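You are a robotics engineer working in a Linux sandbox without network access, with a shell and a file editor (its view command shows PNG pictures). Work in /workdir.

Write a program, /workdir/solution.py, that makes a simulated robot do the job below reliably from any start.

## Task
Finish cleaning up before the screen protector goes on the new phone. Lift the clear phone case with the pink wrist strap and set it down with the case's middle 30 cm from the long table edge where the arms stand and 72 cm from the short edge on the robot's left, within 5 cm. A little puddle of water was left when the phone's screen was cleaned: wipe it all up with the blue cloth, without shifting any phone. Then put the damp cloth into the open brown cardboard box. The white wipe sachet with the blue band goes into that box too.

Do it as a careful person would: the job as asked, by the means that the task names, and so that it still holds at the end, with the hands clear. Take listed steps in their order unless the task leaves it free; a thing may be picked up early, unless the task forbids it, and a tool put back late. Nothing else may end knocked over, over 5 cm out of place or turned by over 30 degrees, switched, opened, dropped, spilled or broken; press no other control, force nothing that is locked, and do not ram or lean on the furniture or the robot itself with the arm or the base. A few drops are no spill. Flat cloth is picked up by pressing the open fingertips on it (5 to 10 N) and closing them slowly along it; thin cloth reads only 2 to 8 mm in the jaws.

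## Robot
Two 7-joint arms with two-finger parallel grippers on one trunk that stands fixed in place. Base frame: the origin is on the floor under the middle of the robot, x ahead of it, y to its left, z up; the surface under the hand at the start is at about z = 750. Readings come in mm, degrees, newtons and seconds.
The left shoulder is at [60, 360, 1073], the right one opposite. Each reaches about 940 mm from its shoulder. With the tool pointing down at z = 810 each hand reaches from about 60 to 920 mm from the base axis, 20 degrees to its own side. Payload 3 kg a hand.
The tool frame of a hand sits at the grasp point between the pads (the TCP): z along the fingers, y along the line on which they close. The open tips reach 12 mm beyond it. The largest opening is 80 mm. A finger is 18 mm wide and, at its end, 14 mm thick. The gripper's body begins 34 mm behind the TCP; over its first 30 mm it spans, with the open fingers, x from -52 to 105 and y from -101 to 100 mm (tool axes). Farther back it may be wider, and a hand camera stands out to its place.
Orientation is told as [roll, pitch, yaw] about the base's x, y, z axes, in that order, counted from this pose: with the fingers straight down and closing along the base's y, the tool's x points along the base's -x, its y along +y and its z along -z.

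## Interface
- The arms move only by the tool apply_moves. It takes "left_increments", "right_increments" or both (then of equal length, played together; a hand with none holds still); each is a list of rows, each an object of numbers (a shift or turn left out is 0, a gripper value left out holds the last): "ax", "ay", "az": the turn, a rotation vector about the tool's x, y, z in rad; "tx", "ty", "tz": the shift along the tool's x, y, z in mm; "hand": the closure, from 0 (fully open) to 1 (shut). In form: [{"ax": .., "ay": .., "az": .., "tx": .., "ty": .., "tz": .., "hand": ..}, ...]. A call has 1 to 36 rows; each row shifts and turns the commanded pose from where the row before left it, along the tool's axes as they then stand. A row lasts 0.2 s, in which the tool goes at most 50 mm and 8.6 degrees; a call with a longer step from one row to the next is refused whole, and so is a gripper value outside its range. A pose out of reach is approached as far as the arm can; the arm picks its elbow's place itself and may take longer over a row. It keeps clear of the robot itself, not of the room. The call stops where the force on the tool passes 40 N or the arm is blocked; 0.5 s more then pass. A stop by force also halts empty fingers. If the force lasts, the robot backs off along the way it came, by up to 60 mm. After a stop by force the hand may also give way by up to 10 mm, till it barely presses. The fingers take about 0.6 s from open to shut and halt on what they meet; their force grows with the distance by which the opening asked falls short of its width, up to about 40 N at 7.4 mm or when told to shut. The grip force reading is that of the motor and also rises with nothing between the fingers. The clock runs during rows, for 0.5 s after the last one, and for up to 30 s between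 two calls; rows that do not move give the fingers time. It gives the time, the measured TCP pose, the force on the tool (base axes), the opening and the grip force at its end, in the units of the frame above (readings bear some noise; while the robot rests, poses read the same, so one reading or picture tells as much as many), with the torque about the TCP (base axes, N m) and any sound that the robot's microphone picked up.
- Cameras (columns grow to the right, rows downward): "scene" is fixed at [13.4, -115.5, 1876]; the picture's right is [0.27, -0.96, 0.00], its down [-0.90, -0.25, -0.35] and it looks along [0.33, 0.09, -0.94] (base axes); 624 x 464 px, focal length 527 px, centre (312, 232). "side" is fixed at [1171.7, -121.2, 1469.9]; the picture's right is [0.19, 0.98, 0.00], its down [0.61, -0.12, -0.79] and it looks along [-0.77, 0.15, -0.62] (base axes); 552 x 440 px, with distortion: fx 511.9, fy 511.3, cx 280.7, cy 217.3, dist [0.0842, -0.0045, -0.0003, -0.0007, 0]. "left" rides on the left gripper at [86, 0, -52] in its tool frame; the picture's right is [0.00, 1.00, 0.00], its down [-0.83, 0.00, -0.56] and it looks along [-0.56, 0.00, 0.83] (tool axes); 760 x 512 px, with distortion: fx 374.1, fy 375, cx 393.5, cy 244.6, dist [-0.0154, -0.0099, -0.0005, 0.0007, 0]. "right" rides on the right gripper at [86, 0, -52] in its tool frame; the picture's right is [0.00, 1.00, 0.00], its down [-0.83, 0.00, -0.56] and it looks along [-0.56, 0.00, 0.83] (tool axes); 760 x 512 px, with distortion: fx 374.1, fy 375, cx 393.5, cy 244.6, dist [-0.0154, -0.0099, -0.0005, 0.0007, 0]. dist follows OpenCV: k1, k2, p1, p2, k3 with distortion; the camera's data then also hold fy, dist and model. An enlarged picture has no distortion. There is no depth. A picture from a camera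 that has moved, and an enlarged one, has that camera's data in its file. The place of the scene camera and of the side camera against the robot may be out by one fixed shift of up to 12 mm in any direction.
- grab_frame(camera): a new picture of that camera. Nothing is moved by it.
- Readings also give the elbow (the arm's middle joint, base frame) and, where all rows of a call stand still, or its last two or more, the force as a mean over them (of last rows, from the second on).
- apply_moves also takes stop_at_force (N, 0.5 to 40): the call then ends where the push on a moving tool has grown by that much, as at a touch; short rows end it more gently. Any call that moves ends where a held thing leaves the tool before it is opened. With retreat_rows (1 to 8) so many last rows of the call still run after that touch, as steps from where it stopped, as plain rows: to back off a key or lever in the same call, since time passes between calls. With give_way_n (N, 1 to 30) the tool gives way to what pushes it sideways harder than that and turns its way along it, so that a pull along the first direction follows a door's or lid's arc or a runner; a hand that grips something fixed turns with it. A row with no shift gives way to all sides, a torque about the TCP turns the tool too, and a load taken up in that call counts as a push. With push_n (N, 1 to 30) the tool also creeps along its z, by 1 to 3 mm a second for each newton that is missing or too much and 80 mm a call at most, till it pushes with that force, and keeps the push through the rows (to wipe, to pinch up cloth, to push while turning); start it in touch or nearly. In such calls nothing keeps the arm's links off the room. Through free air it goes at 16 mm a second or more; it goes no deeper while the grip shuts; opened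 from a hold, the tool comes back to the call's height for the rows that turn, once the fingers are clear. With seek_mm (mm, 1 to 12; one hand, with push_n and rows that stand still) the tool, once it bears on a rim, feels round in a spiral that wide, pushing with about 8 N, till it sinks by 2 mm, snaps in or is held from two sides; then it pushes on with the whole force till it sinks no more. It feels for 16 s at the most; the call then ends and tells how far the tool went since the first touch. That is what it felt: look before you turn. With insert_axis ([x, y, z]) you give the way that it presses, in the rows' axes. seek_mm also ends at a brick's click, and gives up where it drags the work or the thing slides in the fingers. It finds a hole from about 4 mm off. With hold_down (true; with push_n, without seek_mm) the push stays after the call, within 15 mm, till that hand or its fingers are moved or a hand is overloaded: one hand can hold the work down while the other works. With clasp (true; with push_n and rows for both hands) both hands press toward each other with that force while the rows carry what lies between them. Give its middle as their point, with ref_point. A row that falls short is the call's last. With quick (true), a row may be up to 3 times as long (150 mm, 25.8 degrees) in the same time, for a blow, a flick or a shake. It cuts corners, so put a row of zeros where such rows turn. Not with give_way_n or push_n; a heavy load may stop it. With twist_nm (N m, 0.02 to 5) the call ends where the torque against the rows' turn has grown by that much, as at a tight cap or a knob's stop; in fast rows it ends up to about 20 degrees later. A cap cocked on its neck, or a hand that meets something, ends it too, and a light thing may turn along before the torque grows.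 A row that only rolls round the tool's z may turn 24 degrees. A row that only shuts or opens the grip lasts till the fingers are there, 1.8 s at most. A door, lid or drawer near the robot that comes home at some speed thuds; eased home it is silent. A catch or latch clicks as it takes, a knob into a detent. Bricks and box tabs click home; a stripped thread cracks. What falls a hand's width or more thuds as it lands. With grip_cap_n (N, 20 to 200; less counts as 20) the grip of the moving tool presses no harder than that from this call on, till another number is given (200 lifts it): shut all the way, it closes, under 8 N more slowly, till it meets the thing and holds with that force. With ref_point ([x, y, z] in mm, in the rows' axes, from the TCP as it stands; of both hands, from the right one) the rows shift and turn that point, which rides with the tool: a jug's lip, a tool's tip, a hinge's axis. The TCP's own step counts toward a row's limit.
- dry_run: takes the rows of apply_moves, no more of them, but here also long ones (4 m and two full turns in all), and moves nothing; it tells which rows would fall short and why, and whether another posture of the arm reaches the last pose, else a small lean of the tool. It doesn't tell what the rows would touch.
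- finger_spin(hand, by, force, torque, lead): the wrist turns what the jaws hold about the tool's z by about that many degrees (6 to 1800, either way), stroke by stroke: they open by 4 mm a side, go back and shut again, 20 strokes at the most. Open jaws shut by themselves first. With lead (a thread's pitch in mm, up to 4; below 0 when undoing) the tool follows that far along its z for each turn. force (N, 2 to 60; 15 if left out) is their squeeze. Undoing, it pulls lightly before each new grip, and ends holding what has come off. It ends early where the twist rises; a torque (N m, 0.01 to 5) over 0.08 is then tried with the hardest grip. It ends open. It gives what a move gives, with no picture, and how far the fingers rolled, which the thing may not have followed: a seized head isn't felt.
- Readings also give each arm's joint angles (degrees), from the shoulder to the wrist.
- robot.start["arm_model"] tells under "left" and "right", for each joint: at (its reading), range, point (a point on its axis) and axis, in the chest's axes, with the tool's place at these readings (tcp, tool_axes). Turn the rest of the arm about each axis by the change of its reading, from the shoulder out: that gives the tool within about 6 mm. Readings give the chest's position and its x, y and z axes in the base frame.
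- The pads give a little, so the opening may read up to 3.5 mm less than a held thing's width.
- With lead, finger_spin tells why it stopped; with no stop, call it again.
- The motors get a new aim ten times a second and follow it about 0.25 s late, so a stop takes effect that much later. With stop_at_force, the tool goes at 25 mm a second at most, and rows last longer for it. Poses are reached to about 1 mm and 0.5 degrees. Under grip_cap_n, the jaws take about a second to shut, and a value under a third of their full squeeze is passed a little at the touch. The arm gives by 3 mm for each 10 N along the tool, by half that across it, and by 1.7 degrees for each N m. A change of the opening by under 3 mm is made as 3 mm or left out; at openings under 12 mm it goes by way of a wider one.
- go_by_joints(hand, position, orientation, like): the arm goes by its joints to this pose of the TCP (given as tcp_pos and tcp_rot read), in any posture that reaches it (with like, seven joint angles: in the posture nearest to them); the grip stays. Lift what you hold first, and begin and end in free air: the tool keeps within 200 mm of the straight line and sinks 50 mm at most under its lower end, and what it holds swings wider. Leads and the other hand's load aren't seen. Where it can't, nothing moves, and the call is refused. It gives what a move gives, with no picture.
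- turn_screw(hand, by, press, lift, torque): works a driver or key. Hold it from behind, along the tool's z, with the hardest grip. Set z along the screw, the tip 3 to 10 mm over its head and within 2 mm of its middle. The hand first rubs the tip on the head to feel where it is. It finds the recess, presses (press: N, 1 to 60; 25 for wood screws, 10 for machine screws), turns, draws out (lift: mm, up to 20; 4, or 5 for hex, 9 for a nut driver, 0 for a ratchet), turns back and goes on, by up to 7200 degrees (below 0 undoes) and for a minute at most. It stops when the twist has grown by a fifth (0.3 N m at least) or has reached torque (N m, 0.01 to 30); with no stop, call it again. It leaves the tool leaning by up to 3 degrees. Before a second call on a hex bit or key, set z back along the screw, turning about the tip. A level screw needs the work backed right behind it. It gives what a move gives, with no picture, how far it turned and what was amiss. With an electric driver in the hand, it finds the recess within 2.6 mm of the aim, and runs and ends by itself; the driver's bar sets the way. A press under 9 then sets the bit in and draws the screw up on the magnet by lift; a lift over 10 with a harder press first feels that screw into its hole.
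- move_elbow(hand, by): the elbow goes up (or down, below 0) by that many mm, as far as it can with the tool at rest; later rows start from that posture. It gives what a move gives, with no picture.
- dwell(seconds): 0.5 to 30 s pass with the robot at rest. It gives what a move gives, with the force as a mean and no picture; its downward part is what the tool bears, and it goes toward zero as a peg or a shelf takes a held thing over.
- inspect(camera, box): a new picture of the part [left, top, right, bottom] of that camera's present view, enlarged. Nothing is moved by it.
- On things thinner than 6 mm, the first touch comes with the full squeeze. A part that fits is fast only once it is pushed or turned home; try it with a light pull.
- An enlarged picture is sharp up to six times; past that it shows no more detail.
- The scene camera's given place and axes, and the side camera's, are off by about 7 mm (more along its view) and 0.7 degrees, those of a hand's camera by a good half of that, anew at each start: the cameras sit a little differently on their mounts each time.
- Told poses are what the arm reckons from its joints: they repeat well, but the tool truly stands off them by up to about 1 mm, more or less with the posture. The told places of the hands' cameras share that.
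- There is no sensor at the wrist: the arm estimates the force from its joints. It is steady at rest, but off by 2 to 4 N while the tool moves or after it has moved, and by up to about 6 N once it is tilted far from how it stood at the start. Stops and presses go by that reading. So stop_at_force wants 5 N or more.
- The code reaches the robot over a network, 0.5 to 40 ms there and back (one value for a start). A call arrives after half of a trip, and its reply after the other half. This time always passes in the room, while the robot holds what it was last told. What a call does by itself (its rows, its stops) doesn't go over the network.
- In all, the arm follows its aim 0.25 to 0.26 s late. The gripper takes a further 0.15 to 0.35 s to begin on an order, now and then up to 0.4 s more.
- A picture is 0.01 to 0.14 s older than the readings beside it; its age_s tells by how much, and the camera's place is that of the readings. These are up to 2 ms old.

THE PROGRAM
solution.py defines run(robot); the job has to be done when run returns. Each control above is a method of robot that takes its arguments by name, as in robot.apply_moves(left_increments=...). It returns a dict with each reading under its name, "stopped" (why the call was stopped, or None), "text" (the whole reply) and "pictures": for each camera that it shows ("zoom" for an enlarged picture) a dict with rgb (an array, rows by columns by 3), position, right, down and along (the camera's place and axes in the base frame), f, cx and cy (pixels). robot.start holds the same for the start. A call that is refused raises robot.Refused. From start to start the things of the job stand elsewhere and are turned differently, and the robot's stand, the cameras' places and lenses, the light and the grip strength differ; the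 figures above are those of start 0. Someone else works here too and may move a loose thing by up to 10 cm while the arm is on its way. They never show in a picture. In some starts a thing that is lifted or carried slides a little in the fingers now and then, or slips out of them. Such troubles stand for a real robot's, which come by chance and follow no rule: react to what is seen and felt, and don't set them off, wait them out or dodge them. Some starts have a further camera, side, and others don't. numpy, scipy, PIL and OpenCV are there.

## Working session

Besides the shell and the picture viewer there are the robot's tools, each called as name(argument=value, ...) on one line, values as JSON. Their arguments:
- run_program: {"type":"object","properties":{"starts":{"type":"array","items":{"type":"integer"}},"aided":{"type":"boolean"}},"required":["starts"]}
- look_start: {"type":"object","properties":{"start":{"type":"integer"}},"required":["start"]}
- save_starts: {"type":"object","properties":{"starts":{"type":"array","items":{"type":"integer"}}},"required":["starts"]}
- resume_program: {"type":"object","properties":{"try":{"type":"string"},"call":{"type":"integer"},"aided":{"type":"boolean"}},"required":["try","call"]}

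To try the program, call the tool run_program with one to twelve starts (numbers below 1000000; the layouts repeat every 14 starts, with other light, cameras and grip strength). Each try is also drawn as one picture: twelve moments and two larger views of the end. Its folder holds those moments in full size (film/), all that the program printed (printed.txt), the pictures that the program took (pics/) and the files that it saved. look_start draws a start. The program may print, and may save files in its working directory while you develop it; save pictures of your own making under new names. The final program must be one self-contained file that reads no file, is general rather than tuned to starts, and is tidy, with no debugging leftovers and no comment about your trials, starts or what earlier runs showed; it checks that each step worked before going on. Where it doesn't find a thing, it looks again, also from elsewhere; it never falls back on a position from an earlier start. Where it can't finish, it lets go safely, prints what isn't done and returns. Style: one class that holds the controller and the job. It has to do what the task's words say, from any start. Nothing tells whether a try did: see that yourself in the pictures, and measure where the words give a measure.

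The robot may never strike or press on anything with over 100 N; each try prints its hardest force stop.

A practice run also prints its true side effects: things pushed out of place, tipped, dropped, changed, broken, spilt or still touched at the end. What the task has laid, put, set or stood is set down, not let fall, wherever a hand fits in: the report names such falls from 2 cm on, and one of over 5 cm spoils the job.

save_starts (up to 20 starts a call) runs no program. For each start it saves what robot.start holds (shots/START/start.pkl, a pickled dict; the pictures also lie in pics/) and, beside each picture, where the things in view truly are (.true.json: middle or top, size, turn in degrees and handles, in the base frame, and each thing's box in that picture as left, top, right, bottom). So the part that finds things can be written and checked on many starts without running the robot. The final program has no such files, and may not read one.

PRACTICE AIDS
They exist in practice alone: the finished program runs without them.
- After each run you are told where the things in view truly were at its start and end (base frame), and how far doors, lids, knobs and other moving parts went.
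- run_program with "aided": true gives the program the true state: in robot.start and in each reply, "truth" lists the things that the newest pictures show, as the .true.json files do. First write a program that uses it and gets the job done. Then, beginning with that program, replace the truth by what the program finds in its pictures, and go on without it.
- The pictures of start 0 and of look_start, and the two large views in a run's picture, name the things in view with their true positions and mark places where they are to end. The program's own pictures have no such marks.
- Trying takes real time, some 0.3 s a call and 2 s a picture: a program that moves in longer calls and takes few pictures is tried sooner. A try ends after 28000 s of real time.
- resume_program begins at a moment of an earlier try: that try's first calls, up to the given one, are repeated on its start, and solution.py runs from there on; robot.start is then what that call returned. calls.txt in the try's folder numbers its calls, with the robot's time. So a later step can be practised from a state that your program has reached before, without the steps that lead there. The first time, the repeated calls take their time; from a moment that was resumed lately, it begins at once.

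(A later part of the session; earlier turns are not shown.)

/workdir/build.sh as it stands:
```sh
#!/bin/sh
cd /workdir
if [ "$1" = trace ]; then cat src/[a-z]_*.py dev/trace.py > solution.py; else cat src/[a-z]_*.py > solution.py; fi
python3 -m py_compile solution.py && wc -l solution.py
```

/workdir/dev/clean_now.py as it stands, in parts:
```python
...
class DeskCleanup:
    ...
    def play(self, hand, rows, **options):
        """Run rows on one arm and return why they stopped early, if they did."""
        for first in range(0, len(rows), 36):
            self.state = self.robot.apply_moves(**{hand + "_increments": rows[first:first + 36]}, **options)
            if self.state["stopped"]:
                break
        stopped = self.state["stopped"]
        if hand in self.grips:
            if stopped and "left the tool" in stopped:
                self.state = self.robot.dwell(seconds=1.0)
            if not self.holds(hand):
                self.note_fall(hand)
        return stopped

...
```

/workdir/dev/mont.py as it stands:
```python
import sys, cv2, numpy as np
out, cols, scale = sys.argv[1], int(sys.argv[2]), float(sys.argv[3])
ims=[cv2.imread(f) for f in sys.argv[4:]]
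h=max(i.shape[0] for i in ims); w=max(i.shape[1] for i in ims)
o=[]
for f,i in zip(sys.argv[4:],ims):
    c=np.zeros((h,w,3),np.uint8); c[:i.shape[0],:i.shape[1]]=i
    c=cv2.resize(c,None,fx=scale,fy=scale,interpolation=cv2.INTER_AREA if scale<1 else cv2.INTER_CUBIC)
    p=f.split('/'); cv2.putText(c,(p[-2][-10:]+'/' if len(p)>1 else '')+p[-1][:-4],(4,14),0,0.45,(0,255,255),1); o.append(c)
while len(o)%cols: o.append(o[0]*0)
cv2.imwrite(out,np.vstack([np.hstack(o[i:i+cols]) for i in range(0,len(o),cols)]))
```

resume_program(try="052_start613", call=1)

```text
start 613: the program ran to its end; ended at 319 s after 172 calls; force stops 0; side effects: none; picture: runs/057_start613/film.png
truly, at the start (base frame, mm): clear phone case middle [622.0, 234.0, 758.0], turned -133.0 degrees; clear middle patch top [550.0, -370.0, 750.0], turned -90.0 degrees; wet wipe sachet middle [465.0, -164.0, 751.0], turned 124.0 degrees; open cardboard box middle [623.0, -120.0, 815.0], turned -90.0 degrees; microfibre cloth middle [394.0, 218.0, 751.0], its own corners [[312.0, 289.0, 751.0], [324.0, 141.0, 751.0], [471.0, 149.0, 751.0], [459.0, 296.0, 751.0]], 100% lying open; paper sleeve middle [584.0, 269.0, 752.0]; screen protector middle [586.0, 254.0, 751.0], turned -170.0 degrees; backing film middle [590.0, 255.0, 751.0], turned -170.0 degrees; new phone middle [450.0, 50.0, 755.0], turned -90.0 degrees; new phone volume down key middle [483.0, 12.0, 756.0], slid to -0.0 (shut 0.0, open 1.0); new phone power key middle [462.0, 12.0, 756.0], slid to -0.0 (shut 0.0, open 1.0); new phone volume up key middle [498.0, 12.0, 756.0], slid to -0.0 (shut 0.0, open 1.0); strap collar middle [697.0, 158.0, 756.0], turned to -0.8 degrees (shut -95.0, open 95.0)
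truly, at the end (base frame, mm): clear phone case middle [622.0, 234.0, 758.0], turned -133.0 degrees; clear middle patch top [550.0, -370.0, 750.0], turned -90.0 degrees; wet wipe sachet middle [621.0, -119.0, 757.0], turned 180.0 degrees; open cardboard box middle [623.0, -120.0, 815.0], turned -90.0 degrees; microfibre cloth middle [394.0, 218.0, 751.0], its own corners [[312.0, 289.0, 751.0], [324.0, 141.0, 751.0], [471.0, 149.0, 751.0], [459.0, 296.0, 751.0]], 100% lying open; new phone middle [450.0, 50.0, 755.0], turned -90.0 degrees; wrist strap middle [693.0, 103.0, 754.0]; fitting tray middle [835.0, -120.0, 756.0], turned -2.0 degrees; strap collar middle [697.0, 158.0, 756.0], turned to -0.8 degrees (shut -95.0, open 95.0); felt squeegee middle [810.0, -285.0, 753.0], turned -78.0 degrees
truly, parts that move: new phone volume down key slides from 0 (shut) to 1 (open) mm: -0 at the start, -0 to -0 on the way, -0 at the end; new phone power key slides from 0 (shut) to 1 (open) mm: -0 at the start, -0 to -0 on the way, -0 at the end; new phone volume up key slides from 0 (shut) to 1 (open) mm: -0 at the start, -0 to -0 on the way, -0 at the end; strap collar turns from -95 (shut) to 95 (open) degrees: -0.8 at the start, -0.8 to -0.8 on the way, -0.8 at the end; strap ring turns from -55 (shut) to 105 (open) degrees: 0.1 at the start, 0.1 to 0.1 on the way, 0.1 at the end
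    left [-22.  10.] F [-1.3, 5.3, 13.3] J [34, 60, 30, 81, -64, 50, 104]
at [ 488. -224.  214.] off 1
    right [-22.  50.] F [-1.0, 3.4, 9.0] J [2, 26, 1, 138, 84, 16, -129]
at [ 527. -357.  216.] off 3
free
    right [-16.  90.] F [0.5, -3.6, 9.3] J [3, 24, 10, 142, 46, 16, -122]
at [ 506. -277.  217.] off 6
    right [-22.  90.] F [0.2, 4.0, 12.9] J [-4, 25, 4, 138, 51, 27, -139]
at [ 519. -349.  217.] off 1
free
    right [-22.  50.] F [0.3, -4.1, 11.3] J [11, 26, 13, 137, 111, 5, -138]
at [ 486. -227.  217.] off 4
    right [-22.  50.] F [-3.5, 7.1, 16.0] J [-3, 26, 6, 138, 83, 14, -129]
at [ 526. -366.  217.] off 8
free
    right [-16.  90.] F [1.6, -3.9, 9.8] J [0, 25, 12, 140, 41, 16, -120]
at [ 517. -285.  217.] off 4
    right [-22. 100.] F [-0.4, 5.6, 14.1] J [-7, 26, 4, 135, 41, 31, -141]
at [ 529. -358.  217.] off 1
free
    right [-0. 60.] F [2.2, -2.0, 8.6] J [14, 22, 1, 148, -3, 10, -42]
at [ 483. -248.  217.] off 3
    right [-0. -0.] F [-0.6, 5.4, 13.1] J [-4, 25, 3, 142, -4, 13, 3]
at [ 522. -360.  217.] off 5
free
True
```

resume_program(try="052_start603", call=1)

```text
start 603: the program ran to its end; ended at 86 s after 58 calls; force stops 0; side effects: none; picture: runs/058_start603/film.png
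truly, at the start (base frame, mm): clear phone case middle [572.0, 234.0, 758.0], turned -133.0 degrees; clear middle patch top [500.0, -370.0, 750.0], turned -90.0 degrees; wet wipe sachet middle [259.0, -184.0, 751.0], turned 93.0 degrees; open cardboard box middle [573.0, -120.0, 815.0], turned -90.0 degrees; microfibre cloth middle [344.0, 218.0, 751.0], its own corners [[262.0, 289.0, 751.0], [274.0, 141.0, 751.0], [421.0, 149.0, 751.0], [409.0, 296.0, 751.0]], 100% lying open; screen protector middle [536.0, 254.0, 751.0], turned -170.0 degrees; backing film middle [540.0, 255.0, 751.0], turned -170.0 degrees; paper sleeve middle [534.0, 269.0, 752.0]; strap collar middle [647.0, 158.0, 756.0], turned to -0.8 degrees (shut -95.0, open 95.0); wrist strap middle [643.0, 103.0, 754.0]; blue phone middle [800.0, 225.0, 755.0], turned -9.0 degrees; silicone phone case middle [800.0, 225.0, 755.0], turned -9.0 degrees; new phone middle [400.0, 50.0, 755.0], turned -90.0 degrees
truly, at the end (base frame, mm): clear phone case middle [572.0, 234.0, 758.0], turned -133.0 degrees; clear middle patch top [500.0, -370.0, 750.0], turned -90.0 degrees; wet wipe sachet middle [567.0, -119.0, 757.0], turned 88.0 degrees; open cardboard box middle [573.0, -120.0, 815.0], turned -90.0 degrees; microfibre cloth middle [344.0, 218.0, 751.0], its own corners [[262.0, 289.0, 751.0], [274.0, 141.0, 751.0], [421.0, 149.0, 751.0], [409.0, 296.0, 751.0]], 100% lying open; fitting tray middle [785.0, -120.0, 756.0], turned -2.0 degrees; wrist strap middle [643.0, 103.0, 754.0]; felt squeegee middle [760.0, -285.0, 753.0], turned -78.0 degrees; new phone middle [400.0, 50.0, 755.0], turned -90.0 degrees; strap collar middle [647.0, 158.0, 756.0], turned to -0.8 degrees (shut -95.0, open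 95.0); dry wipe sachet middle [835.0, 55.0, 751.0], turned -100.0 degrees
truly, parts that move: strap collar turns from -95 (shut) to 95 (open) degrees: -0.8 at the start, -0.8 to -0.8 on the way, -0.8 at the end; new phone power key slides from 0 (shut) to 1 (open) mm: -0 at the start, -0 to -0 on the way, -0 at the end
Trouble: index 0 is out of bounds for axis 0 with size 0
Trouble: index 0 is out of bounds for axis 0 with size 0
Trouble: index 0 is out of bounds for axis 0 with size 0
Trouble: index 0 is out of bounds for axis 0 with size 0
Trouble: index 0 is out of bounds for axis 0 with size 0
Trouble: index 0 is out of bounds for axis 0 with size 0
Trouble: index 0 is out of bounds for axis 0 with size 0
Trouble: index 0 is out of bounds for axis 0 with size 0
Trouble: index 0 is out of bounds for axis 0 with size 0
Trouble: index 0 is out of bounds for axis 0 with size 0
True
```

```bash
cd /workdir && ./build.sh && cmp solution.py dev/clean_now.py && cp solution.py dev/solution_059.py && awk 'length>120' solution.py | wc -l; tail -3 solution.py; python3 -m pyflakes solution.py 2>&1 | head -3
```

```text
1481 solution.py
0

def run(robot):
    DeskCleanup(robot).run()
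python3.13: No module named pyflakes
```

run_program(starts=[842,843,844,845,846,847,848,849,850,851,852,853])

```text
start 842: the program ran to its end; ended at 261 s after 122 calls; force stops 0; side effects: none; picture: runs/059_start842/film.png
truly, at the start (base frame, mm): clear phone case middle [572.0, 234.0, 758.0], turned -133.0 degrees; clear middle patch top [500.0, -370.0, 750.0], turned -90.0 degrees; wet wipe sachet middle [335.0, -318.0, 751.0], turned -86.0 degrees; open cardboard box middle [536.0, -150.0, 815.0], turned -175.0 degrees; microfibre cloth middle [344.0, 218.0, 751.0], its own corners [[262.0, 288.0, 751.0], [274.0, 141.0, 751.0], [421.0, 149.0, 751.0], [409.0, 296.0, 751.0]], 100% lying open; strap collar middle [647.0, 158.0, 756.0], turned to -0.8 degrees (shut -95.0, open 95.0); wrist strap middle [643.0, 103.0, 754.0]; screen protector middle [536.0, 254.0, 751.0], turned -170.0 degrees; backing film middle [540.0, 255.0, 751.0], turned -170.0 degrees; paper sleeve middle [534.0, 269.0, 752.0]; new phone middle [400.0, 50.0, 755.0], turned -90.0 degrees; silicone phone case middle [800.0, 225.0, 755.0], turned -9.0 degrees; blue phone middle [800.0, 225.0, 755.0], turned -9.0 degrees
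truly, at the end (base frame, mm): clear phone case middle [498.0, -367.0, 756.0], turned 129.0 degrees; clear middle patch top [500.0, -370.0, 750.0], turned -90.0 degrees; wet wipe sachet middle [530.0, -134.0, 774.0], turned -18.0 degrees; open cardboard box middle [536.0, -150.0, 815.0], turned -175.0 degrees; microfibre cloth middle [537.0, -146.0, 765.0], its own corners [[594.0, -84.0, 757.0], [468.0, -120.0, 757.0], [487.0, -145.0, 757.0], [595.0, -159.0, 758.0]], 44% lying open; circle card middle [400.0, -603.0, 750.0], turned -90.0 degrees; clear wrapper middle [433.0, -683.0, 752.0]; star card middle [359.0, -613.0, 751.0], turned -90.0 degrees; triangle card middle [419.0, -581.0, 751.0], turned -54.0 degrees; card holder middle [461.0, -557.0, 752.0], turned -92.0 degrees; trapezium card middle [336.0, -591.0, 750.0], turned -86.0 degrees; square card middle [300.0, -708.0, 750.0], turned -80.0 degrees
truly, parts that move: strap collar turns from -95 (shut) to 95 (open) degrees: -0.8 at the start, -0.8 to 94.9 on the way, -0.1 at the end; strap ring turns from -55 (shut) to 105 (open) degrees: 0.1 at the start, -25.3 to 31 on the way, 30 at the end; new phone volume up key slides from 0 (shut) to 1 (open) mm: -0 at the start, -0 to -0 on the way, -0 at the end; new phone volume down key slides from 0 (shut) to 1 (open) mm: -0 at the start, -0 to -0 on the way, -0 at the end; new phone power key slides from 0 (shut) to 1 (open) mm: -0 at the start, -0 to -0 on the way, -0 at the end
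All done.

start 843: the program ran to its end; ended at 282 s after 130 calls; force stops 0; side effects: none; picture: runs/059_start843/film.png
truly, at the start (base frame, mm): clear phone case middle [622.0, 284.0, 758.0], turned -133.0 degrees; clear middle patch top [550.0, -320.0, 750.0], turned -90.0 degrees; wet wipe sachet middle [316.0, -48.0, 751.0], turned -140.0 degrees; open cardboard box middle [601.0, -104.0, 815.0], turned 7.0 degrees; microfibre cloth middle [394.0, 268.0, 751.0], its own corners [[312.0, 338.0, 751.0], [324.0, 191.0, 751.0], [471.0, 199.0, 751.0], [459.0, 346.0, 751.0]], 100% lying open; screen protector middle [586.0, 304.0, 751.0], turned -170.0 degrees; backing film middle [590.0, 305.0, 751.0], turned -170.0 degrees; paper sleeve middle [584.0, 319.0, 752.0]; strap collar middle [697.0, 208.0, 756.0], turned to -0.8 degrees (shut -95.0, open 95.0); new phone middle [450.0, 100.0, 755.0], turned -90.0 degrees; wrist strap middle [693.0, 153.0, 754.0]; new phone volume down key middle [483.0, 62.0, 756.0], slid to -0.0 (shut 0.0, open 1.0)
truly, at the end (base frame, mm): clear phone case middle [545.0, -314.0, 756.0], turned 110.0 degrees; clear middle patch top [550.0, -320.0, 750.0], turned -90.0 degrees; wet wipe sachet middle [604.0, -106.0, 773.0], turned -117.0 degrees; open cardboard box middle [601.0, -104.0, 815.0], turned 7.0 degrees; microfibre cloth middle [612.0, -95.0, 765.0], its own corners [[657.0, -38.0, 757.0], [544.0, -78.0, 757.0], [574.0, -128.0, 757.0], [677.0, -102.0, 758.0]], 37% lying open; clear wrapper middle [483.0, -633.0, 752.0]; star card middle [409.0, -563.0, 751.0], turned -90.0 degrees; square card middle [350.0, -658.0, 750.0], turned -80.0 degrees; circle card middle [450.0, -553.0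, 750.0], turned -90.0 degrees; trapezium card middle [386.0, -541.0, 750.0], turned -86.0 degrees; triangle card middle [469.0, -531.0, 751.0], turned -54.0 degrees; card holder middle [511.0, -507.0, 752.0], turned -92.0 degrees; spare card holder middle [531.0, -741.0, 751.0], turned 96.0 degrees
truly, parts that move: strap collar turns from -95 (shut) to 95 (open) degrees: -0.8 at the start, -2.9 to 95 on the way, 0.1 at the end; new phone volume down key slides from 0 (shut) to 1 (open) mm: -0 at the start, -0 to -0 on the way, -0 at the end; strap ring turns from -55 (shut) to 105 (open) degrees: 0.1 at the start, 0.1 to 76.4 on the way, 38.4 at the end; new phone volume up key slides from 0 (shut) to 1 (open) mm: -0 at the start, -0 to -0 on the way, -0 at the end; new phone power key slides from 0 (shut) to 1 (open) mm: -0 at the start, -0 to -0 on the way, -0 at the end
All done.

start 844: the program ran to its end; ended at 269 s after 128 calls; force stops 0; side effects: none; picture: runs/059_start844/film.png
truly, at the start (base frame, mm): clear phone case middle [572.0, 284.0, 758.0], turned -133.0 degrees; clear middle patch top [500.0, -320.0, 750.0], turned -90.0 degrees; wet wipe sachet middle [322.0, -94.0, 751.0], turned 175.0 degrees; open cardboard box middle [567.0, -104.0, 815.0], turned -7.0 degrees; microfibre cloth middle [344.0, 268.0, 751.0], its own corners [[262.0, 338.0, 751.0], [274.0, 191.0, 751.0], [421.0, 199.0, 751.0], [409.0, 346.0, 751.0]], 100% lying open; strap collar middle [647.0, 208.0, 756.0], turned to -0.8 degrees (shut -95.0, open 95.0); screen protector middle [536.0, 304.0, 751.0], turned -170.0 degrees; backing film middle [540.0, 305.0, 751.0], turned -170.0 degrees; paper sleeve middle [534.0, 319.0, 752.0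]; wrist strap middle [643.0, 153.0, 754.0]; new phone middle [400.0, 100.0, 755.0], turned -90.0 degrees; new phone volume down key middle [433.0, 62.0, 756.0], slid to -0.0 (shut 0.0, open 1.0); new phone power key middle [412.0, 62.0, 756.0], slid to -0.0 (shut 0.0, open 1.0); silicone phone case middle [800.0, 275.0, 755.0], turned -9.0 degrees; blue phone middle [800.0, 275.0, 755.0], turned -9.0 degrees
truly, at the end (base frame, mm): clear phone case middle [490.0, -310.0, 756.0], turned 60.0 degrees; clear middle patch top [500.0, -320.0, 750.0], turned -90.0 degrees; wet wipe sachet middle [568.0, -101.0, 774.0], turned -161.0 degrees; open cardboard box middle [567.0, -104.0, 815.0], turned -7.0 degrees; microfibre cloth middle [573.0, -112.0, 764.0], its own corners [[646.0, -85.0, 757.0], [542.0, -60.0, 757.0], [513.0, -91.0, 757.0], [639.0, -135.0, 758.0]], 38% lying open; clear wrapper middle [433.0, -633.0, 752.0]; circle card middle [400.0, -553.0, 750.0], turned -90.0 degrees; star card middle [359.0, -563.0, 751.0], turned -90.0 degrees; triangle card middle [419.0, -531.0, 751.0], turned -54.0 degrees; square card middle [300.0, -658.0, 750.0], turned -80.0 degrees; trapezium card middle [336.0, -541.0, 750.0], turned -86.0 degrees; card holder middle [461.0, -507.0, 752.0], turned -92.0 degrees; spare card holder middle [481.0, -741.0, 751.0], turned 96.0 degrees
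truly, parts that move: strap collar turns from -95 (shut) to 95 (open) degrees: -0.8 at the start, -2.7 to 94.9 on the way, 0.1 at the end; new phone volume down key slides from 0 (shut) to 1 (open) mm: -0 at the start, -0 to -0 on the way, -0 at the end; new phone power key slides from 0 (shut) to 1 (open) mm: -0 at the start, -0 to -0 on the way, -0 at the end; strap ring turns from -55 (shut) to 105 (open) degrees: 0.1 at the start, -0.3 to 65.2 on the way, 37 at the end; new phone volume up key slides from 0 (shut) to 1 (open) mm: -0 at the start, -0 to -0 on the way, -0 at the end
All done.

start 845: the program ran to its end; ended at 344 s after 164 calls; force stops 0; side effects: none; picture: runs/059_start845/film.png
truly, at the start (base frame, mm): clear phone case middle [622.0, 334.0, 758.0], turned -133.0 degrees; clear middle patch top [550.0, -270.0, 750.0], turned -90.0 degrees; wet wipe sachet middle [362.0, -218.0, 751.0], turned 89.0 degrees; open cardboard box middle [661.0, 21.0, 815.0], turned -93.0 degrees; microfibre cloth middle [394.0, 318.0, 751.0], its own corners [[312.0, 388.0, 751.0], [324.0, 241.0, 751.0], [471.0, 249.0, 751.0], [459.0, 396.0, 751.0]], 100% lying open; paper sleeve middle [584.0, 369.0, 752.0]; screen protector middle [586.0, 354.0, 751.0], turned -170.0 degrees; backing film middle [590.0, 355.0, 751.0], turned -170.0 degrees; new phone middle [450.0, 150.0, 755.0], turned -90.0 degrees
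truly, at the end (base frame, mm): clear phone case middle [547.0, -275.0, 756.0], turned 30.0 degrees; clear middle patch top [550.0, -270.0, 750.0], turned -90.0 degrees; wet wipe sachet middle [657.0, 20.0, 782.0], turned 124.0 degrees; open cardboard box middle [661.0, 21.0, 815.0], turned -93.0 degrees; microfibre cloth middle [656.0, 16.0, 765.0], its own corners [[676.0, 69.0, 756.0], [650.0, 79.0, 761.0], [637.0, -1.0, 757.0], [688.0, -20.0, 757.0]], 39% lying open; square card middle [350.0, -608.0, 750.0], turned -80.0 degrees; clear wrapper middle [483.0, -583.0, 752.0]; star card middle [409.0, -513.0, 751.0], turned -90.0 degrees; spare card holder middle [531.0, -691.0, 751.0], turned 96.0 degrees; circle card middle [450.0, -503.0, 750.0], turned -90.0 degrees; trapezium card middle [386.0, -491.0, 750.0], turned -86.0 degrees; triangle card middle [469.0, -481.0, 751.0], turned -54.0 degrees
truly, parts that move: new phone power key slides from 0 (shut) to 1 (open) mm: -0 at the start, -0 to -0 on the way, -0 at the end; strap collar turns from -95 (shut) to 95 (open) degrees: -0.8 at the start, -0.8 to 95 on the way, 0.1 at the end; strap ring turns from -55 (shut) to 105 (open) degrees: 0.1 at the start, -14.5 to 27.7 on the way, 27.7 at the end; new phone volume down key slides from 0 (shut) to 1 (open) mm: -0 at the start, -0 to -0 on the way, -0 at the end; new phone volume up key slides from 0 (shut) to 1 (open) mm: -0 at the start, -0 to -0 on the way, -0 at the end
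Trouble: the cloth slipped out of the fingers
All done.

start 846: the program ran to its end; ended at 309 s after 149 calls; force stops 0; side effects: none; picture: runs/059_start846/film.png
truly, at the start (base frame, mm): clear phone case middle [572.0, 334.0, 758.0], turned -133.0 degrees; clear middle patch top [500.0, -270.0, 750.0], turned -90.0 degrees; wet wipe sachet middle [348.0, -186.0, 751.0], turned -109.0 degrees; open cardboard box middle [561.0, -24.0, 815.0], turned -12.0 degrees; microfibre cloth middle [344.0, 318.0, 751.0], its own corners [[262.0, 388.0, 751.0], [274.0, 241.0, 751.0], [421.0, 249.0, 751.0], [409.0, 396.0, 751.0]], 100% lying open; screen protector middle [536.0, 354.0, 751.0], turned -170.0 degrees; backing film middle [540.0, 355.0, 751.0], turned -170.0 degrees; paper sleeve middle [534.0, 369.0, 752.0]; strap collar middle [647.0, 258.0, 756.0], turned to -0.8 degrees (shut -95.0, open 95.0); wrist strap middle [643.0, 203.0, 754.0]; felt squeegee middle [759.0, -185.0, 753.0], turned -78.0 degrees; new phone middle [400.0, 150.0, 755.0], turned -90.0 degrees; silicone phone case middle [800.0, 325.0, 755.0], turned -9.0 degrees; blue phone middle [800.0, 325.0, 755.0], turned -9.0 degrees
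truly, at the end (base frame, mm): clear phone case middle [497.0, -285.0, 756.0], turned -70.0 degrees; clear middle patch top [500.0, -270.0, 750.0], turned -90.0 degrees; wet wipe sachet middle [579.0, -21.0, 779.0], turned -66.0 degrees; open cardboard box middle [561.0, -24.0, 815.0], turned -12.0 degrees; microfibre cloth middle [554.0, -24.0, 765.0], its own corners [[613.0, -8.0, 758.0], [508.0, 16.0, 757.0], [482.0, -40.0, 757.0], [595.0, -74.0, 757.0]], 40% lying open; clear wrapper middle [433.0, -583.0, 752.0]; spare card holder middle [481.0, -691.0, 751.0], turned 96.0 degrees; square card middle [300.0, -608.0, 750.0], turned -80.0 degrees; star card middle [359.0, -513.0, 751.0], turned -90.0 degrees; circle card middle [400.0, -503.0, 750.0], turned -90.0 degrees; triangle card middle [419.0, -481.0, 751.0], turned -54.0 degrees; trapezium card middle [336.0, -491.0, 750.0], turned -86.0 degrees
truly, parts that move: strap collar turns from -95 (shut) to 95 (open) degrees: -0.8 at the start, -12 to 91.3 on the way, 0.1 at the end; strap ring turns from -55 (shut) to 105 (open) degrees: 0.1 at the start, 0.1 to 39.2 on the way, 39.2 at the end; new phone volume down key slides from 0 (shut) to 1 (open) mm: -0 at the start, -0 to -0 on the way, -0 at the end; new phone volume up key slides from 0 (shut) to 1 (open) mm: -0 at the start, -0 to -0 on the way, -0 at the end; new phone power key slides from 0 (shut) to 1 (open) mm: -0 at the start, -0 to -0 on the way, -0 at the end
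Trouble: the sachet slipped out of the fingers
All done.

start 847: the program ran to its end; ended at 290 s after 130 calls; force stops 0; side effects: none; picture: runs/059_start847/film.png
truly, at the start (base frame, mm): clear phone case middle [622.0, 334.0, 758.0], turned -133.0 degrees; clear middle patch top [550.0, -270.0, 750.0], turned -90.0 degrees; wet wipe sachet middle [389.0, -260.0, 751.0], turned 4.0 degrees; open cardboard box middle [624.0, -62.0, 815.0], turned 1.0 degrees; microfibre cloth middle [394.0, 318.0, 751.0], its own corners [[312.0, 388.0, 751.0], [324.0, 241.0, 751.0], [471.0, 249.0, 751.0], [459.0, 396.0, 751.0]], 100% lying open; felt squeegee middle [809.0, -185.0, 753.0], turned -78.0 degrees; new phone middle [450.0, 150.0, 755.0], turned -90.0 degrees
truly, at the end (base frame, mm): clear phone case middle [538.0, -264.0, 756.0], turned 50.0 degrees; clear middle patch top [550.0, -270.0, 750.0], turned -90.0 degrees; wet wipe sachet middle [620.0, -61.0, 784.0], turned 66.0 degrees; open cardboard box middle [624.0, -62.0, 815.0], turned 1.0 degrees; microfibre cloth middle [634.0, -57.0, 765.0], its own corners [[694.0, -33.0, 757.0], [609.0, -26.0, 757.0], [586.0, -38.0, 756.0], [692.0, -61.0, 758.0]], 35% lying open; square card middle [350.0, -608.0, 750.0], turned -80.0 degrees; clear wrapper middle [483.0, -583.0, 752.0]; star card middle [409.0, -513.0, 751.0], turned -90.0 degrees; spare card holder middle [531.0, -691.0, 751.0], turned 96.0 degrees; circle card middle [450.0, -503.0, 750.0], turned -90.0 degrees; trapezium card middle [386.0, -491.0, 750.0], turned -86.0 degrees; triangle card middle [469.0, -481.0, 751.0], turned -54.0 degrees
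truly, parts that move: new phone volume down key slides from 0 (shut) to 1 (open) mm: -0 at the start, -0 to -0 on the way, -0 at the end; strap collar turns from -95 (shut) to 95 (open) degrees: -0.8 at the start, -1.7 to 94.9 on the way, -0.2 at the end; strap ring turns from -55 (shut) to 105 (open) degrees: 0.1 at the start, -14.2 to 30 on the way, 30 at the end; new phone volume up key slides from 0 (shut) to 1 (open) mm: -0 at the start, -0 to -0 on the way, -0 at the end; new phone power key slides from 0 (shut) to 1 (open) mm: -0 at the start, -0 to -0 on the way, -0 at the end
Trouble: the sachet does not show inside the box
All done.

start 848: the program ran to its end; ended at 266 s after 127 calls; force stops 0; side effects: none; picture: runs/059_start848/film.png
truly, at the start (base frame, mm): clear phone case middle [572.0, 234.0, 758.0], turned -133.0 degrees; clear middle patch top [500.0, -370.0, 750.0], turned -90.0 degrees; wet wipe sachet middle [291.0, -172.0, 751.0], turned 104.0 degrees; open cardboard box middle [542.0, -120.0, 815.0], turned -178.0 degrees; microfibre cloth middle [344.0, 218.0, 751.0], its own corners [[262.0, 288.0, 751.0], [274.0, 141.0, 751.0], [421.0, 149.0, 751.0], [409.0, 296.0, 751.0]], 100% lying open; felt squeegee middle [759.0, -285.0, 753.0], turned -78.0 degrees; strap collar middle [647.0, 158.0, 756.0], turned to -0.8 degrees (shut -95.0, open 95.0); screen protector middle [536.0, 254.0, 751.0], turned -170.0 degrees; backing film middle [540.0, 255.0, 751.0], turned -170.0 degrees; paper sleeve middle [534.0, 269.0, 752.0]; wrist strap middle [643.0, 103.0, 754.0]; card holder middle [461.0, -557.0, 752.0], turned -92.0 degrees
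truly, at the end (base frame, mm): clear phone case middle [503.0, -369.0, 756.0], turned -110.0 degrees; clear middle patch top [500.0, -370.0, 750.0], turned -90.0 degrees; wet wipe sachet middle [539.0, -124.0, 777.0], turned 129.0 degrees; open cardboard box middle [542.0, -120.0, 815.0], turned -178.0 degrees; microfibre cloth middle [533.0, -118.0, 763.0], its own corners [[614.0, -102.0, 757.0], [476.0, -122.0, 756.0], [469.0, -143.0, 757.0], [580.0, -155.0, 757.0]], 37% lying open; circle card middle [400.0, -603.0, 750.0], turned -90.0 degrees; clear wrapper middle [433.0, -683.0, 752.0]; star card middle [359.0, -613.0, 751.0], turned -90.0 degrees; triangle card middle [419.0, -581.0, 751.0], turned -54.0 degrees; card holder middle [461.0, -557.0, 752.0], turned -92.0 degrees; trapezium card middle [336.0, -591.0, 750.0], turned -86.0 degrees; square card middle [300.0, -708.0, 750.0], turned -80.0 degrees
truly, parts that move: strap collar turns from -95 (shut) to 95 (open) degrees: -0.8 at the start, -2.2 to 95 on the way, -0.2 at the end; strap ring turns from -55 (shut) to 105 (open) degrees: 0.1 at the start, -0.6 to 51.8 on the way, 33.8 at the end; new phone volume up key slides from 0 (shut) to 1 (open) mm: -0 at the start, -0 to -0 on the way, -0 at the end; new phone volume down key slides from 0 (shut) to 1 (open) mm: -0 at the start, -0 to -0 on the way, -0 at the end; new phone power key slides from 0 (shut) to 1 (open) mm: -0 at the start, -0 to -0 on the way, -0 at the end
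All done.

start 849: the program ran to its end; ended at 340 s after 162 calls; force stops 0; side effects: none; picture: runs/059_start849/film.png
truly, at the start (base frame, mm): clear phone case middle [572.0, 234.0, 758.0], turned -133.0 degrees; clear middle patch top [500.0, -370.0, 750.0], turned -90.0 degrees; wet wipe sachet middle [431.0, -66.0, 751.0], turned -8.0 degrees; open cardboard box middle [573.0, -120.0, 815.0], turned -90.0 degrees; microfibre cloth middle [344.0, 218.0, 751.0], its own corners [[262.0, 288.0, 751.0], [274.0, 141.0, 751.0], [421.0, 149.0, 751.0], [409.0, 296.0, 751.0]], 100% lying open; screen protector middle [536.0, 254.0, 751.0], turned -170.0 degrees; backing film middle [540.0, 255.0, 751.0], turned -170.0 degrees; paper sleeve middle [534.0, 269.0, 752.0]; strap collar middle [647.0, 158.0, 756.0], turned to -0.8 degrees (shut -95.0, open 95.0); new phone middle [400.0, 50.0, 755.0], turned -90.0 degrees; wrist strap middle [643.0, 103.0, 754.0]
truly, at the end (base frame, mm): clear phone case middle [503.0, -368.0, 756.0], turned -100.0 degrees; clear middle patch top [500.0, -370.0, 750.0], turned -90.0 degrees; wet wipe sachet middle [552.0, -120.0, 770.0], turned -25.0 degrees; open cardboard box middle [573.0, -120.0, 815.0], turned -90.0 degrees; microfibre cloth middle [571.0, -120.0, 764.0], its own corners [[507.0, -95.0, 759.0], [522.0, -155.0, 756.0], [604.0, -173.0, 759.0], [570.0, -52.0, 758.0]], 44% lying open; circle card middle [400.0, -603.0, 750.0], turned -90.0 degrees; clear wrapper middle [433.0, -683.0, 752.0]; star card middle [359.0, -613.0, 751.0], turned -90.0 degrees; triangle card middle [419.0, -581.0, 751.0], turned -54.0 degrees; card holder middle [461.0, -557.0, 752.0], turned -92.0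 degrees; trapezium card middle [336.0, -591.0, 750.0], turned -86.0 degrees; square card middle [300.0, -708.0, 750.0], turned -80.0 degrees
truly, parts that move: strap collar turns from -95 (shut) to 95 (open) degrees: -0.8 at the start, -1.8 to 93.1 on the way, 0.1 at the end; strap ring turns from -55 (shut) to 105 (open) degrees: 0.1 at the start, -24.8 to 21.1 on the way, 21.1 at the end; new phone volume up key slides from 0 (shut) to 1 (open) mm: -0 at the start, -0 to -0 on the way, -0 at the end; new phone volume down key slides from 0 (shut) to 1 (open) mm: -0 at the start, -0 to -0 on the way, -0 at the end; new phone power key slides from 0 (shut) to 1 (open) mm: -0 at the start, -0 to -0 on the way, -0 at the end
Trouble: the case slipped out of the fingers
Trouble: the sachet slipped out of the fingers
All done.

start 850: the program ran to its end; ended at 409 s after 194 calls; force stops 0; side effects: none; picture: runs/059_start850/film.png
truly, at the start (base frame, mm): clear phone case middle [622.0, 284.0, 758.0], turned -133.0 degrees; clear middle patch top [550.0, -320.0, 750.0], turned -90.0 degrees; wet wipe sachet middle [277.0, 91.0, 751.0], turned 80.0 degrees; open cardboard box middle [513.0, -101.0, 815.0], turned 175.0 degrees; microfibre cloth middle [394.0, 268.0, 751.0], its own corners [[312.0, 338.0, 751.0], [324.0, 191.0, 751.0], [471.0, 199.0, 751.0], [459.0, 346.0, 751.0]], 100% lying open; felt squeegee middle [809.0, -235.0, 753.0], turned -78.0 degrees; screen protector middle [586.0, 304.0, 751.0], turned -170.0 degrees; backing film middle [590.0, 305.0, 751.0], turned -170.0 degrees; fitting tray middle [835.0, -70.0, 756.0], turned -2.0 degrees; new phone middle [450.0, 100.0, 755.0], turned -90.0 degrees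; paper sleeve middle [584.0, 319.0, 752.0]
truly, at the end (base frame, mm): clear phone case middle [536.0, -323.0, 756.0], turned 109.0 degrees; clear middle patch top [550.0, -320.0, 750.0], turned -90.0 degrees; wet wipe sachet middle [373.0, 33.0, 755.0], turned 64.0 degrees; open cardboard box middle [513.0, -101.0, 815.0], turned 175.0 degrees; microfibre cloth middle [517.0, -96.0, 767.0], its own corners [[466.0, -125.0, 759.0], [541.0, -136.0, 757.0], [576.0, -106.0, 757.0], [457.0, -101.0, 756.0]], 30% lying open; clear wrapper middle [483.0, -633.0, 752.0]; star card middle [409.0, -563.0, 751.0], turned -90.0 degrees; square card middle [350.0, -658.0, 750.0], turned -80.0 degrees; circle card middle [450.0, -553.0, 750.0], turned -90.0 degrees; trapezium card middle [386.0, -541.0, 750.0], turned -86.0 degrees; triangle card middle [469.0, -531.0, 751.0], turned -54.0 degrees; card holder middle [511.0, -507.0, 752.0], turned -92.0 degrees; spare card holder middle [531.0, -741.0, 751.0], turned 96.0 degrees
truly, parts that move: strap ring turns from -55 (shut) to 105 (open) degrees: 0.1 at the start, -0.1 to 74.1 on the way, 35.2 at the end; strap collar turns from -95 (shut) to 95 (open) degrees: -0.8 at the start, -1.4 to 95 on the way, 0.1 at the end; new phone volume up key slides from 0 (shut) to 1 (open) mm: -0 at the start, -0 to -0 on the way, -0 at the end; new phone volume down key slides from 0 (shut) to 1 (open) mm: -0 at the start, -0 to -0 on the way, -0 at the end; new phone power key slides from 0 (shut) to 1 (open) mm: -0 at the start, -0 to -0 on the way, -0 at the end
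Trouble: the case slipped out of the fingers
Trouble: the sachet slipped out of the fingers
Trouble: the sachet slipped out of the fingers
Trouble: no hand can take the sachet where it lies
Trouble: no hand can take the sachet where it lies
Not done: putting the sachet into the box

start 851: the program ran to its end; ended at 334 s after 160 calls; force stops 0; side effects: none; picture: runs/059_start851/film.png
truly, at the start (base frame, mm): clear phone case middle [622.0, 234.0, 758.0], turned -133.0 degrees; clear middle patch top [550.0, -370.0, 750.0], turned -90.0 degrees; wet wipe sachet middle [465.0, -164.0, 751.0], turned 124.0 degrees; open cardboard box middle [623.0, -120.0, 815.0], turned -90.0 degrees; microfibre cloth middle [394.0, 218.0, 751.0], its own corners [[312.0, 289.0, 751.0], [324.0, 141.0, 751.0], [471.0, 149.0, 751.0], [459.0, 296.0, 751.0]], 100% lying open; strap collar middle [697.0, 158.0, 756.0], turned to -0.8 degrees (shut -95.0, open 95.0); wrist strap middle [693.0, 103.0, 754.0]; screen protector middle [586.0, 254.0, 751.0], turned -170.0 degrees; backing film middle [590.0, 255.0, 751.0], turned -170.0 degrees; paper sleeve middle [584.0, 269.0, 752.0]; new phone volume down key middle [483.0, 12.0, 756.0], slid to -0.0 (shut 0.0, open 1.0); new phone middle [450.0, 50.0, 755.0], turned -90.0 degrees; new phone power key middle [462.0, 12.0, 756.0], slid to -0.0 (shut 0.0, open 1.0)
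truly, at the end (base frame, mm): clear phone case middle [550.0, -369.0, 756.0], turned -130.0 degrees; clear middle patch top [550.0, -370.0, 750.0], turned -90.0 degrees; wet wipe sachet middle [622.0, -119.0, 784.0], turned 92.0 degrees; open cardboard box middle [623.0, -120.0, 815.0], turned -90.0 degrees; microfibre cloth middle [623.0, -115.0, 766.0], its own corners [[594.0, -54.0, 757.0], [620.0, -185.0, 757.0], [650.0, -139.0, 757.0], [623.0, -51.0, 756.0]], 33% lying open; star card middle [410.0, -613.0, 751.0], turned -90.0 degrees; trapezium card middle [386.0, -591.0, 750.0], turned -85.0 degrees; circle card middle [450.0, -603.0, 750.0], turned -90.0 degrees; triangle card middle [470.0, -581.0, 751.0], turned -54.0 degrees; clear wrapper middle [483.0, -683.0, 752.0]; square card middle [350.0, -708.0, 750.0], turned -80.0 degrees; card holder middle [512.0, -557.0, 752.0], turned -92.0 degrees
truly, parts that move: strap collar turns from -95 (shut) to 95 (open) degrees: -0.8 at the start, -3.5 to 94.8 on the way, 0.1 at the end; new phone volume down key slides from 0 (shut) to 1 (open) mm: -0 at the start, -0 to -0 on the way, -0 at the end; new phone power key slides from 0 (shut) to 1 (open) mm: -0 at the start, -0 to -0 on the way, -0 at the end; strap ring turns from -55 (shut) to 105 (open) degrees: 0.1 at the start, 0.1 to 52.7 on the way, 38.2 at the end; new phone volume up key slides from 0 (shut) to 1 (open) mm: -0 at the start, -0 to -0 on the way, -0 at the end
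All done.

start 852: the program ran to its end; ended at 314 s after 152 calls; force stops 0; side effects: none; picture: runs/059_start852/film.png
truly, at the start (base frame, mm): clear phone case middle [622.0, 234.0, 758.0], turned -133.0 degrees; clear middle patch top [550.0, -370.0, 750.0], turned -90.0 degrees; wet wipe sachet middle [376.0, -163.0, 751.0], turned -157.0 degrees; open cardboard box middle [595.0, -132.0, 815.0], turned -88.0 degrees; microfibre cloth middle [394.0, 218.0, 751.0], its own corners [[312.0, 288.0, 751.0], [324.0, 141.0, 751.0], [471.0, 149.0, 751.0], [459.0, 296.0, 751.0]], 100% lying open; screen protector middle [586.0, 254.0, 751.0], turned -170.0 degrees; backing film middle [590.0, 255.0, 751.0], turned -170.0 degrees; paper sleeve middle [584.0, 269.0, 752.0]; felt squeegee middle [809.0, -285.0, 753.0], turned -78.0 degrees; new phone middle [450.0, 50.0, 755.0], turned -90.0 degrees
truly, at the end (base frame, mm): clear phone case middle [547.0, -366.0, 756.0], turned 70.0 degrees; clear middle patch top [550.0, -370.0, 750.0], turned -90.0 degrees; wet wipe sachet middle [590.0, -129.0, 780.0], turned -120.0 degrees; open cardboard box middle [595.0, -132.0, 815.0], turned -88.0 degrees; microfibre cloth middle [592.0, -134.0, 764.0], its own corners [[586.0, -81.0, 758.0], [578.0, -192.0, 757.0], [603.0, -209.0, 757.0], [631.0, -82.0, 759.0]], 39% lying open; star card middle [409.0, -613.0, 751.0], turned -90.0 degrees; trapezium card middle [386.0, -591.0, 750.0], turned -86.0 degrees; circle card middle [450.0, -603.0, 750.0], turned -90.0 degrees; triangle card middle [469.0, -581.0, 751.0], turned -54.0 degrees; clear wrapper middle [483.0, -683.0, 752.0]; square card middle [350.0, -708.0, 750.0], turned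 -80.0 degrees; card holder middle [511.0, -557.0, 752.0], turned -92.0 degrees
truly, parts that move: strap collar turns from -95 (shut) to 95 (open) degrees: -0.8 at the start, -3.4 to 94.7 on the way, 0.1 at the end; strap ring turns from -55 (shut) to 105 (open) degrees: 0.1 at the start, -1.5 to 51.9 on the way, 33.9 at the end; new phone power key slides from 0 (shut) to 1 (open) mm: -0 at the start, -0 to -0 on the way, -0 at the end; new phone volume down key slides from 0 (shut) to 1 (open) mm: -0 at the start, -0 to -0 on the way, -0 at the end; new phone volume up key slides from 0 (shut) to 1 (open) mm: -0 at the start, -0 to -0 on the way, -0 at the end
All done.

start 853: the program ran to its end; ended at 567 s after 270 calls; force stops 0; side effects: none; picture: runs/059_start853/film.png
truly, at the start (base frame, mm): clear phone case middle [622.0, 334.0, 758.0], turned -133.0 degrees; clear middle patch top [550.0, -270.0, 750.0], turned -90.0 degrees; wet wipe sachet middle [363.0, -49.0, 751.0], turned 151.0 degrees; open cardboard box middle [623.0, -20.0, 815.0], turned -90.0 degrees; microfibre cloth middle [394.0, 318.0, 751.0], its own corners [[312.0, 388.0, 751.0], [324.0, 241.0, 751.0], [471.0, 249.0, 751.0], [459.0, 396.0, 751.0]], 100% lying open; screen protector middle [586.0, 354.0, 751.0], turned -170.0 degrees; backing film middle [590.0, 355.0, 751.0], turned -170.0 degrees; paper sleeve middle [584.0, 369.0, 752.0]; strap collar middle [697.0, 258.0, 756.0], turned to -0.8 degrees (shut -95.0, open 95.0); wrist strap middle [693.0, 203.0, 754.0]; new phone middle [450.0, 150.0, 755.0], turned -90.0 degrees; new phone volume up key middle [498.0, 112.0, 756.0], slid to -0.0 (shut 0.0, open 1.0)
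truly, at the end (base frame, mm): clear phone case middle [549.0, -276.0, 756.0], turned 60.0 degrees; clear middle patch top [550.0, -270.0, 750.0], turned -90.0 degrees; wet wipe sachet middle [616.0, -21.0, 775.0], turned 139.0 degrees; open cardboard box middle [623.0, -20.0, 815.0], turned -90.0 degrees; microfibre cloth middle [641.0, -28.0, 769.0], its own corners [[662.0, 41.0, 757.0], [609.0, 4.0, 756.0], [613.0, -52.0, 758.0], [679.0, -82.0, 783.0]], 34% lying open; square card middle [350.0, -608.0, 750.0], turned -80.0 degrees; clear wrapper middle [483.0, -583.0, 752.0]; star card middle [409.0, -513.0, 751.0], turned -90.0 degrees; spare card holder middle [531.0, -691.0, 751.0], turned 96.0 degrees; circle card middle [450.0, -503.0, 750.0], turned -90.0 degrees; trapezium card middle [386.0, -491.0, 750.0], turned -86.0 degrees; triangle card middle [469.0, -481.0, 751.0], turned -54.0 degrees
truly, parts that move: strap collar turns from -95 (shut) to 95 (open) degrees: -0.8 at the start, -6.4 to 94.8 on the way, -0.5 at the end; new phone volume up key slides from 0 (shut) to 1 (open) mm: -0 at the start, -0 to -0 on the way, -0 at the end; strap ring turns from -55 (shut) to 105 (open) degrees: 0.1 at the start, -22.7 to 24.7 on the way, 24.4 at the end; new phone volume down key slides from 0 (shut) to 1 (open) mm: -0 at the start, -0 to -0 on the way, -0 at the end; new phone power key slides from 0 (shut) to 1 (open) mm: -0 at the start, -0 to -0 on the way, -0 at the end
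Trouble: the case slipped out of the fingers
Trouble: water is left on the phone
All done.
```

```bash
cd /workdir && P=runs/059_start850/pics; ls $P/*.png | tail -n 14 | xargs -n1 basename | tr '\n' ' '; python3 dev/mont.py view/m1.png 4 0.6 $(ls $P/*.png | tail -n 12); z=$(ls runs/059_start853/pics/*_zoom.png); echo; echo $z | wc -w; python3 dev/mont.py view/m2.png 7 0.34 $z; tail -n 42 runs/059_start850/calls.txt | sed 's/apply_moves/mv/; s/ s / /' | tr '\n' ';'
```

```text
151_right.png 165_right.png 168_left.png 170_left.png 178_right.png 187_left.png 193_right.png 208_right.png 211_left.png 213_left.png 218_right.png 221_left.png 223_left.png 228_right.png 
20
153 325.2 mv;154 328.7 mv;155 328.7 grab_frame;156 329.9 mv;157 333.2 mv;158 333.2 dry_run;159 337.7 mv;160 339.4 mv;161 339.4 grab_frame;162 341.2 mv;163 345.3 mv;164 347.2 mv;165 349.3 mv;166 350.6 mv;167 352.5 mv;168 354.3 mv;169 355.8 dwell;170 357.3 mv;171 358.5 dwell;172 359.8 mv;173 364.4 mv;174 364.4 grab_frame;175 367.9 mv;176 371.6 mv;177 371.6 grab_frame;178 373.3 mv;179 373.3 grab_frame;180 376.4 mv;181 380.3 mv;182 383.8 mv;183 383.8 grab_frame;184 388.2 mv;185 391.9 mv;186 391.9 grab_frame;187 393.7 mv;188 393.7 grab_frame;189 396.9 mv;190 400.6 mv;191 404.1 mv;192 404.1 grab_frame;193 405.9 mv;194 409.4 mv;
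```

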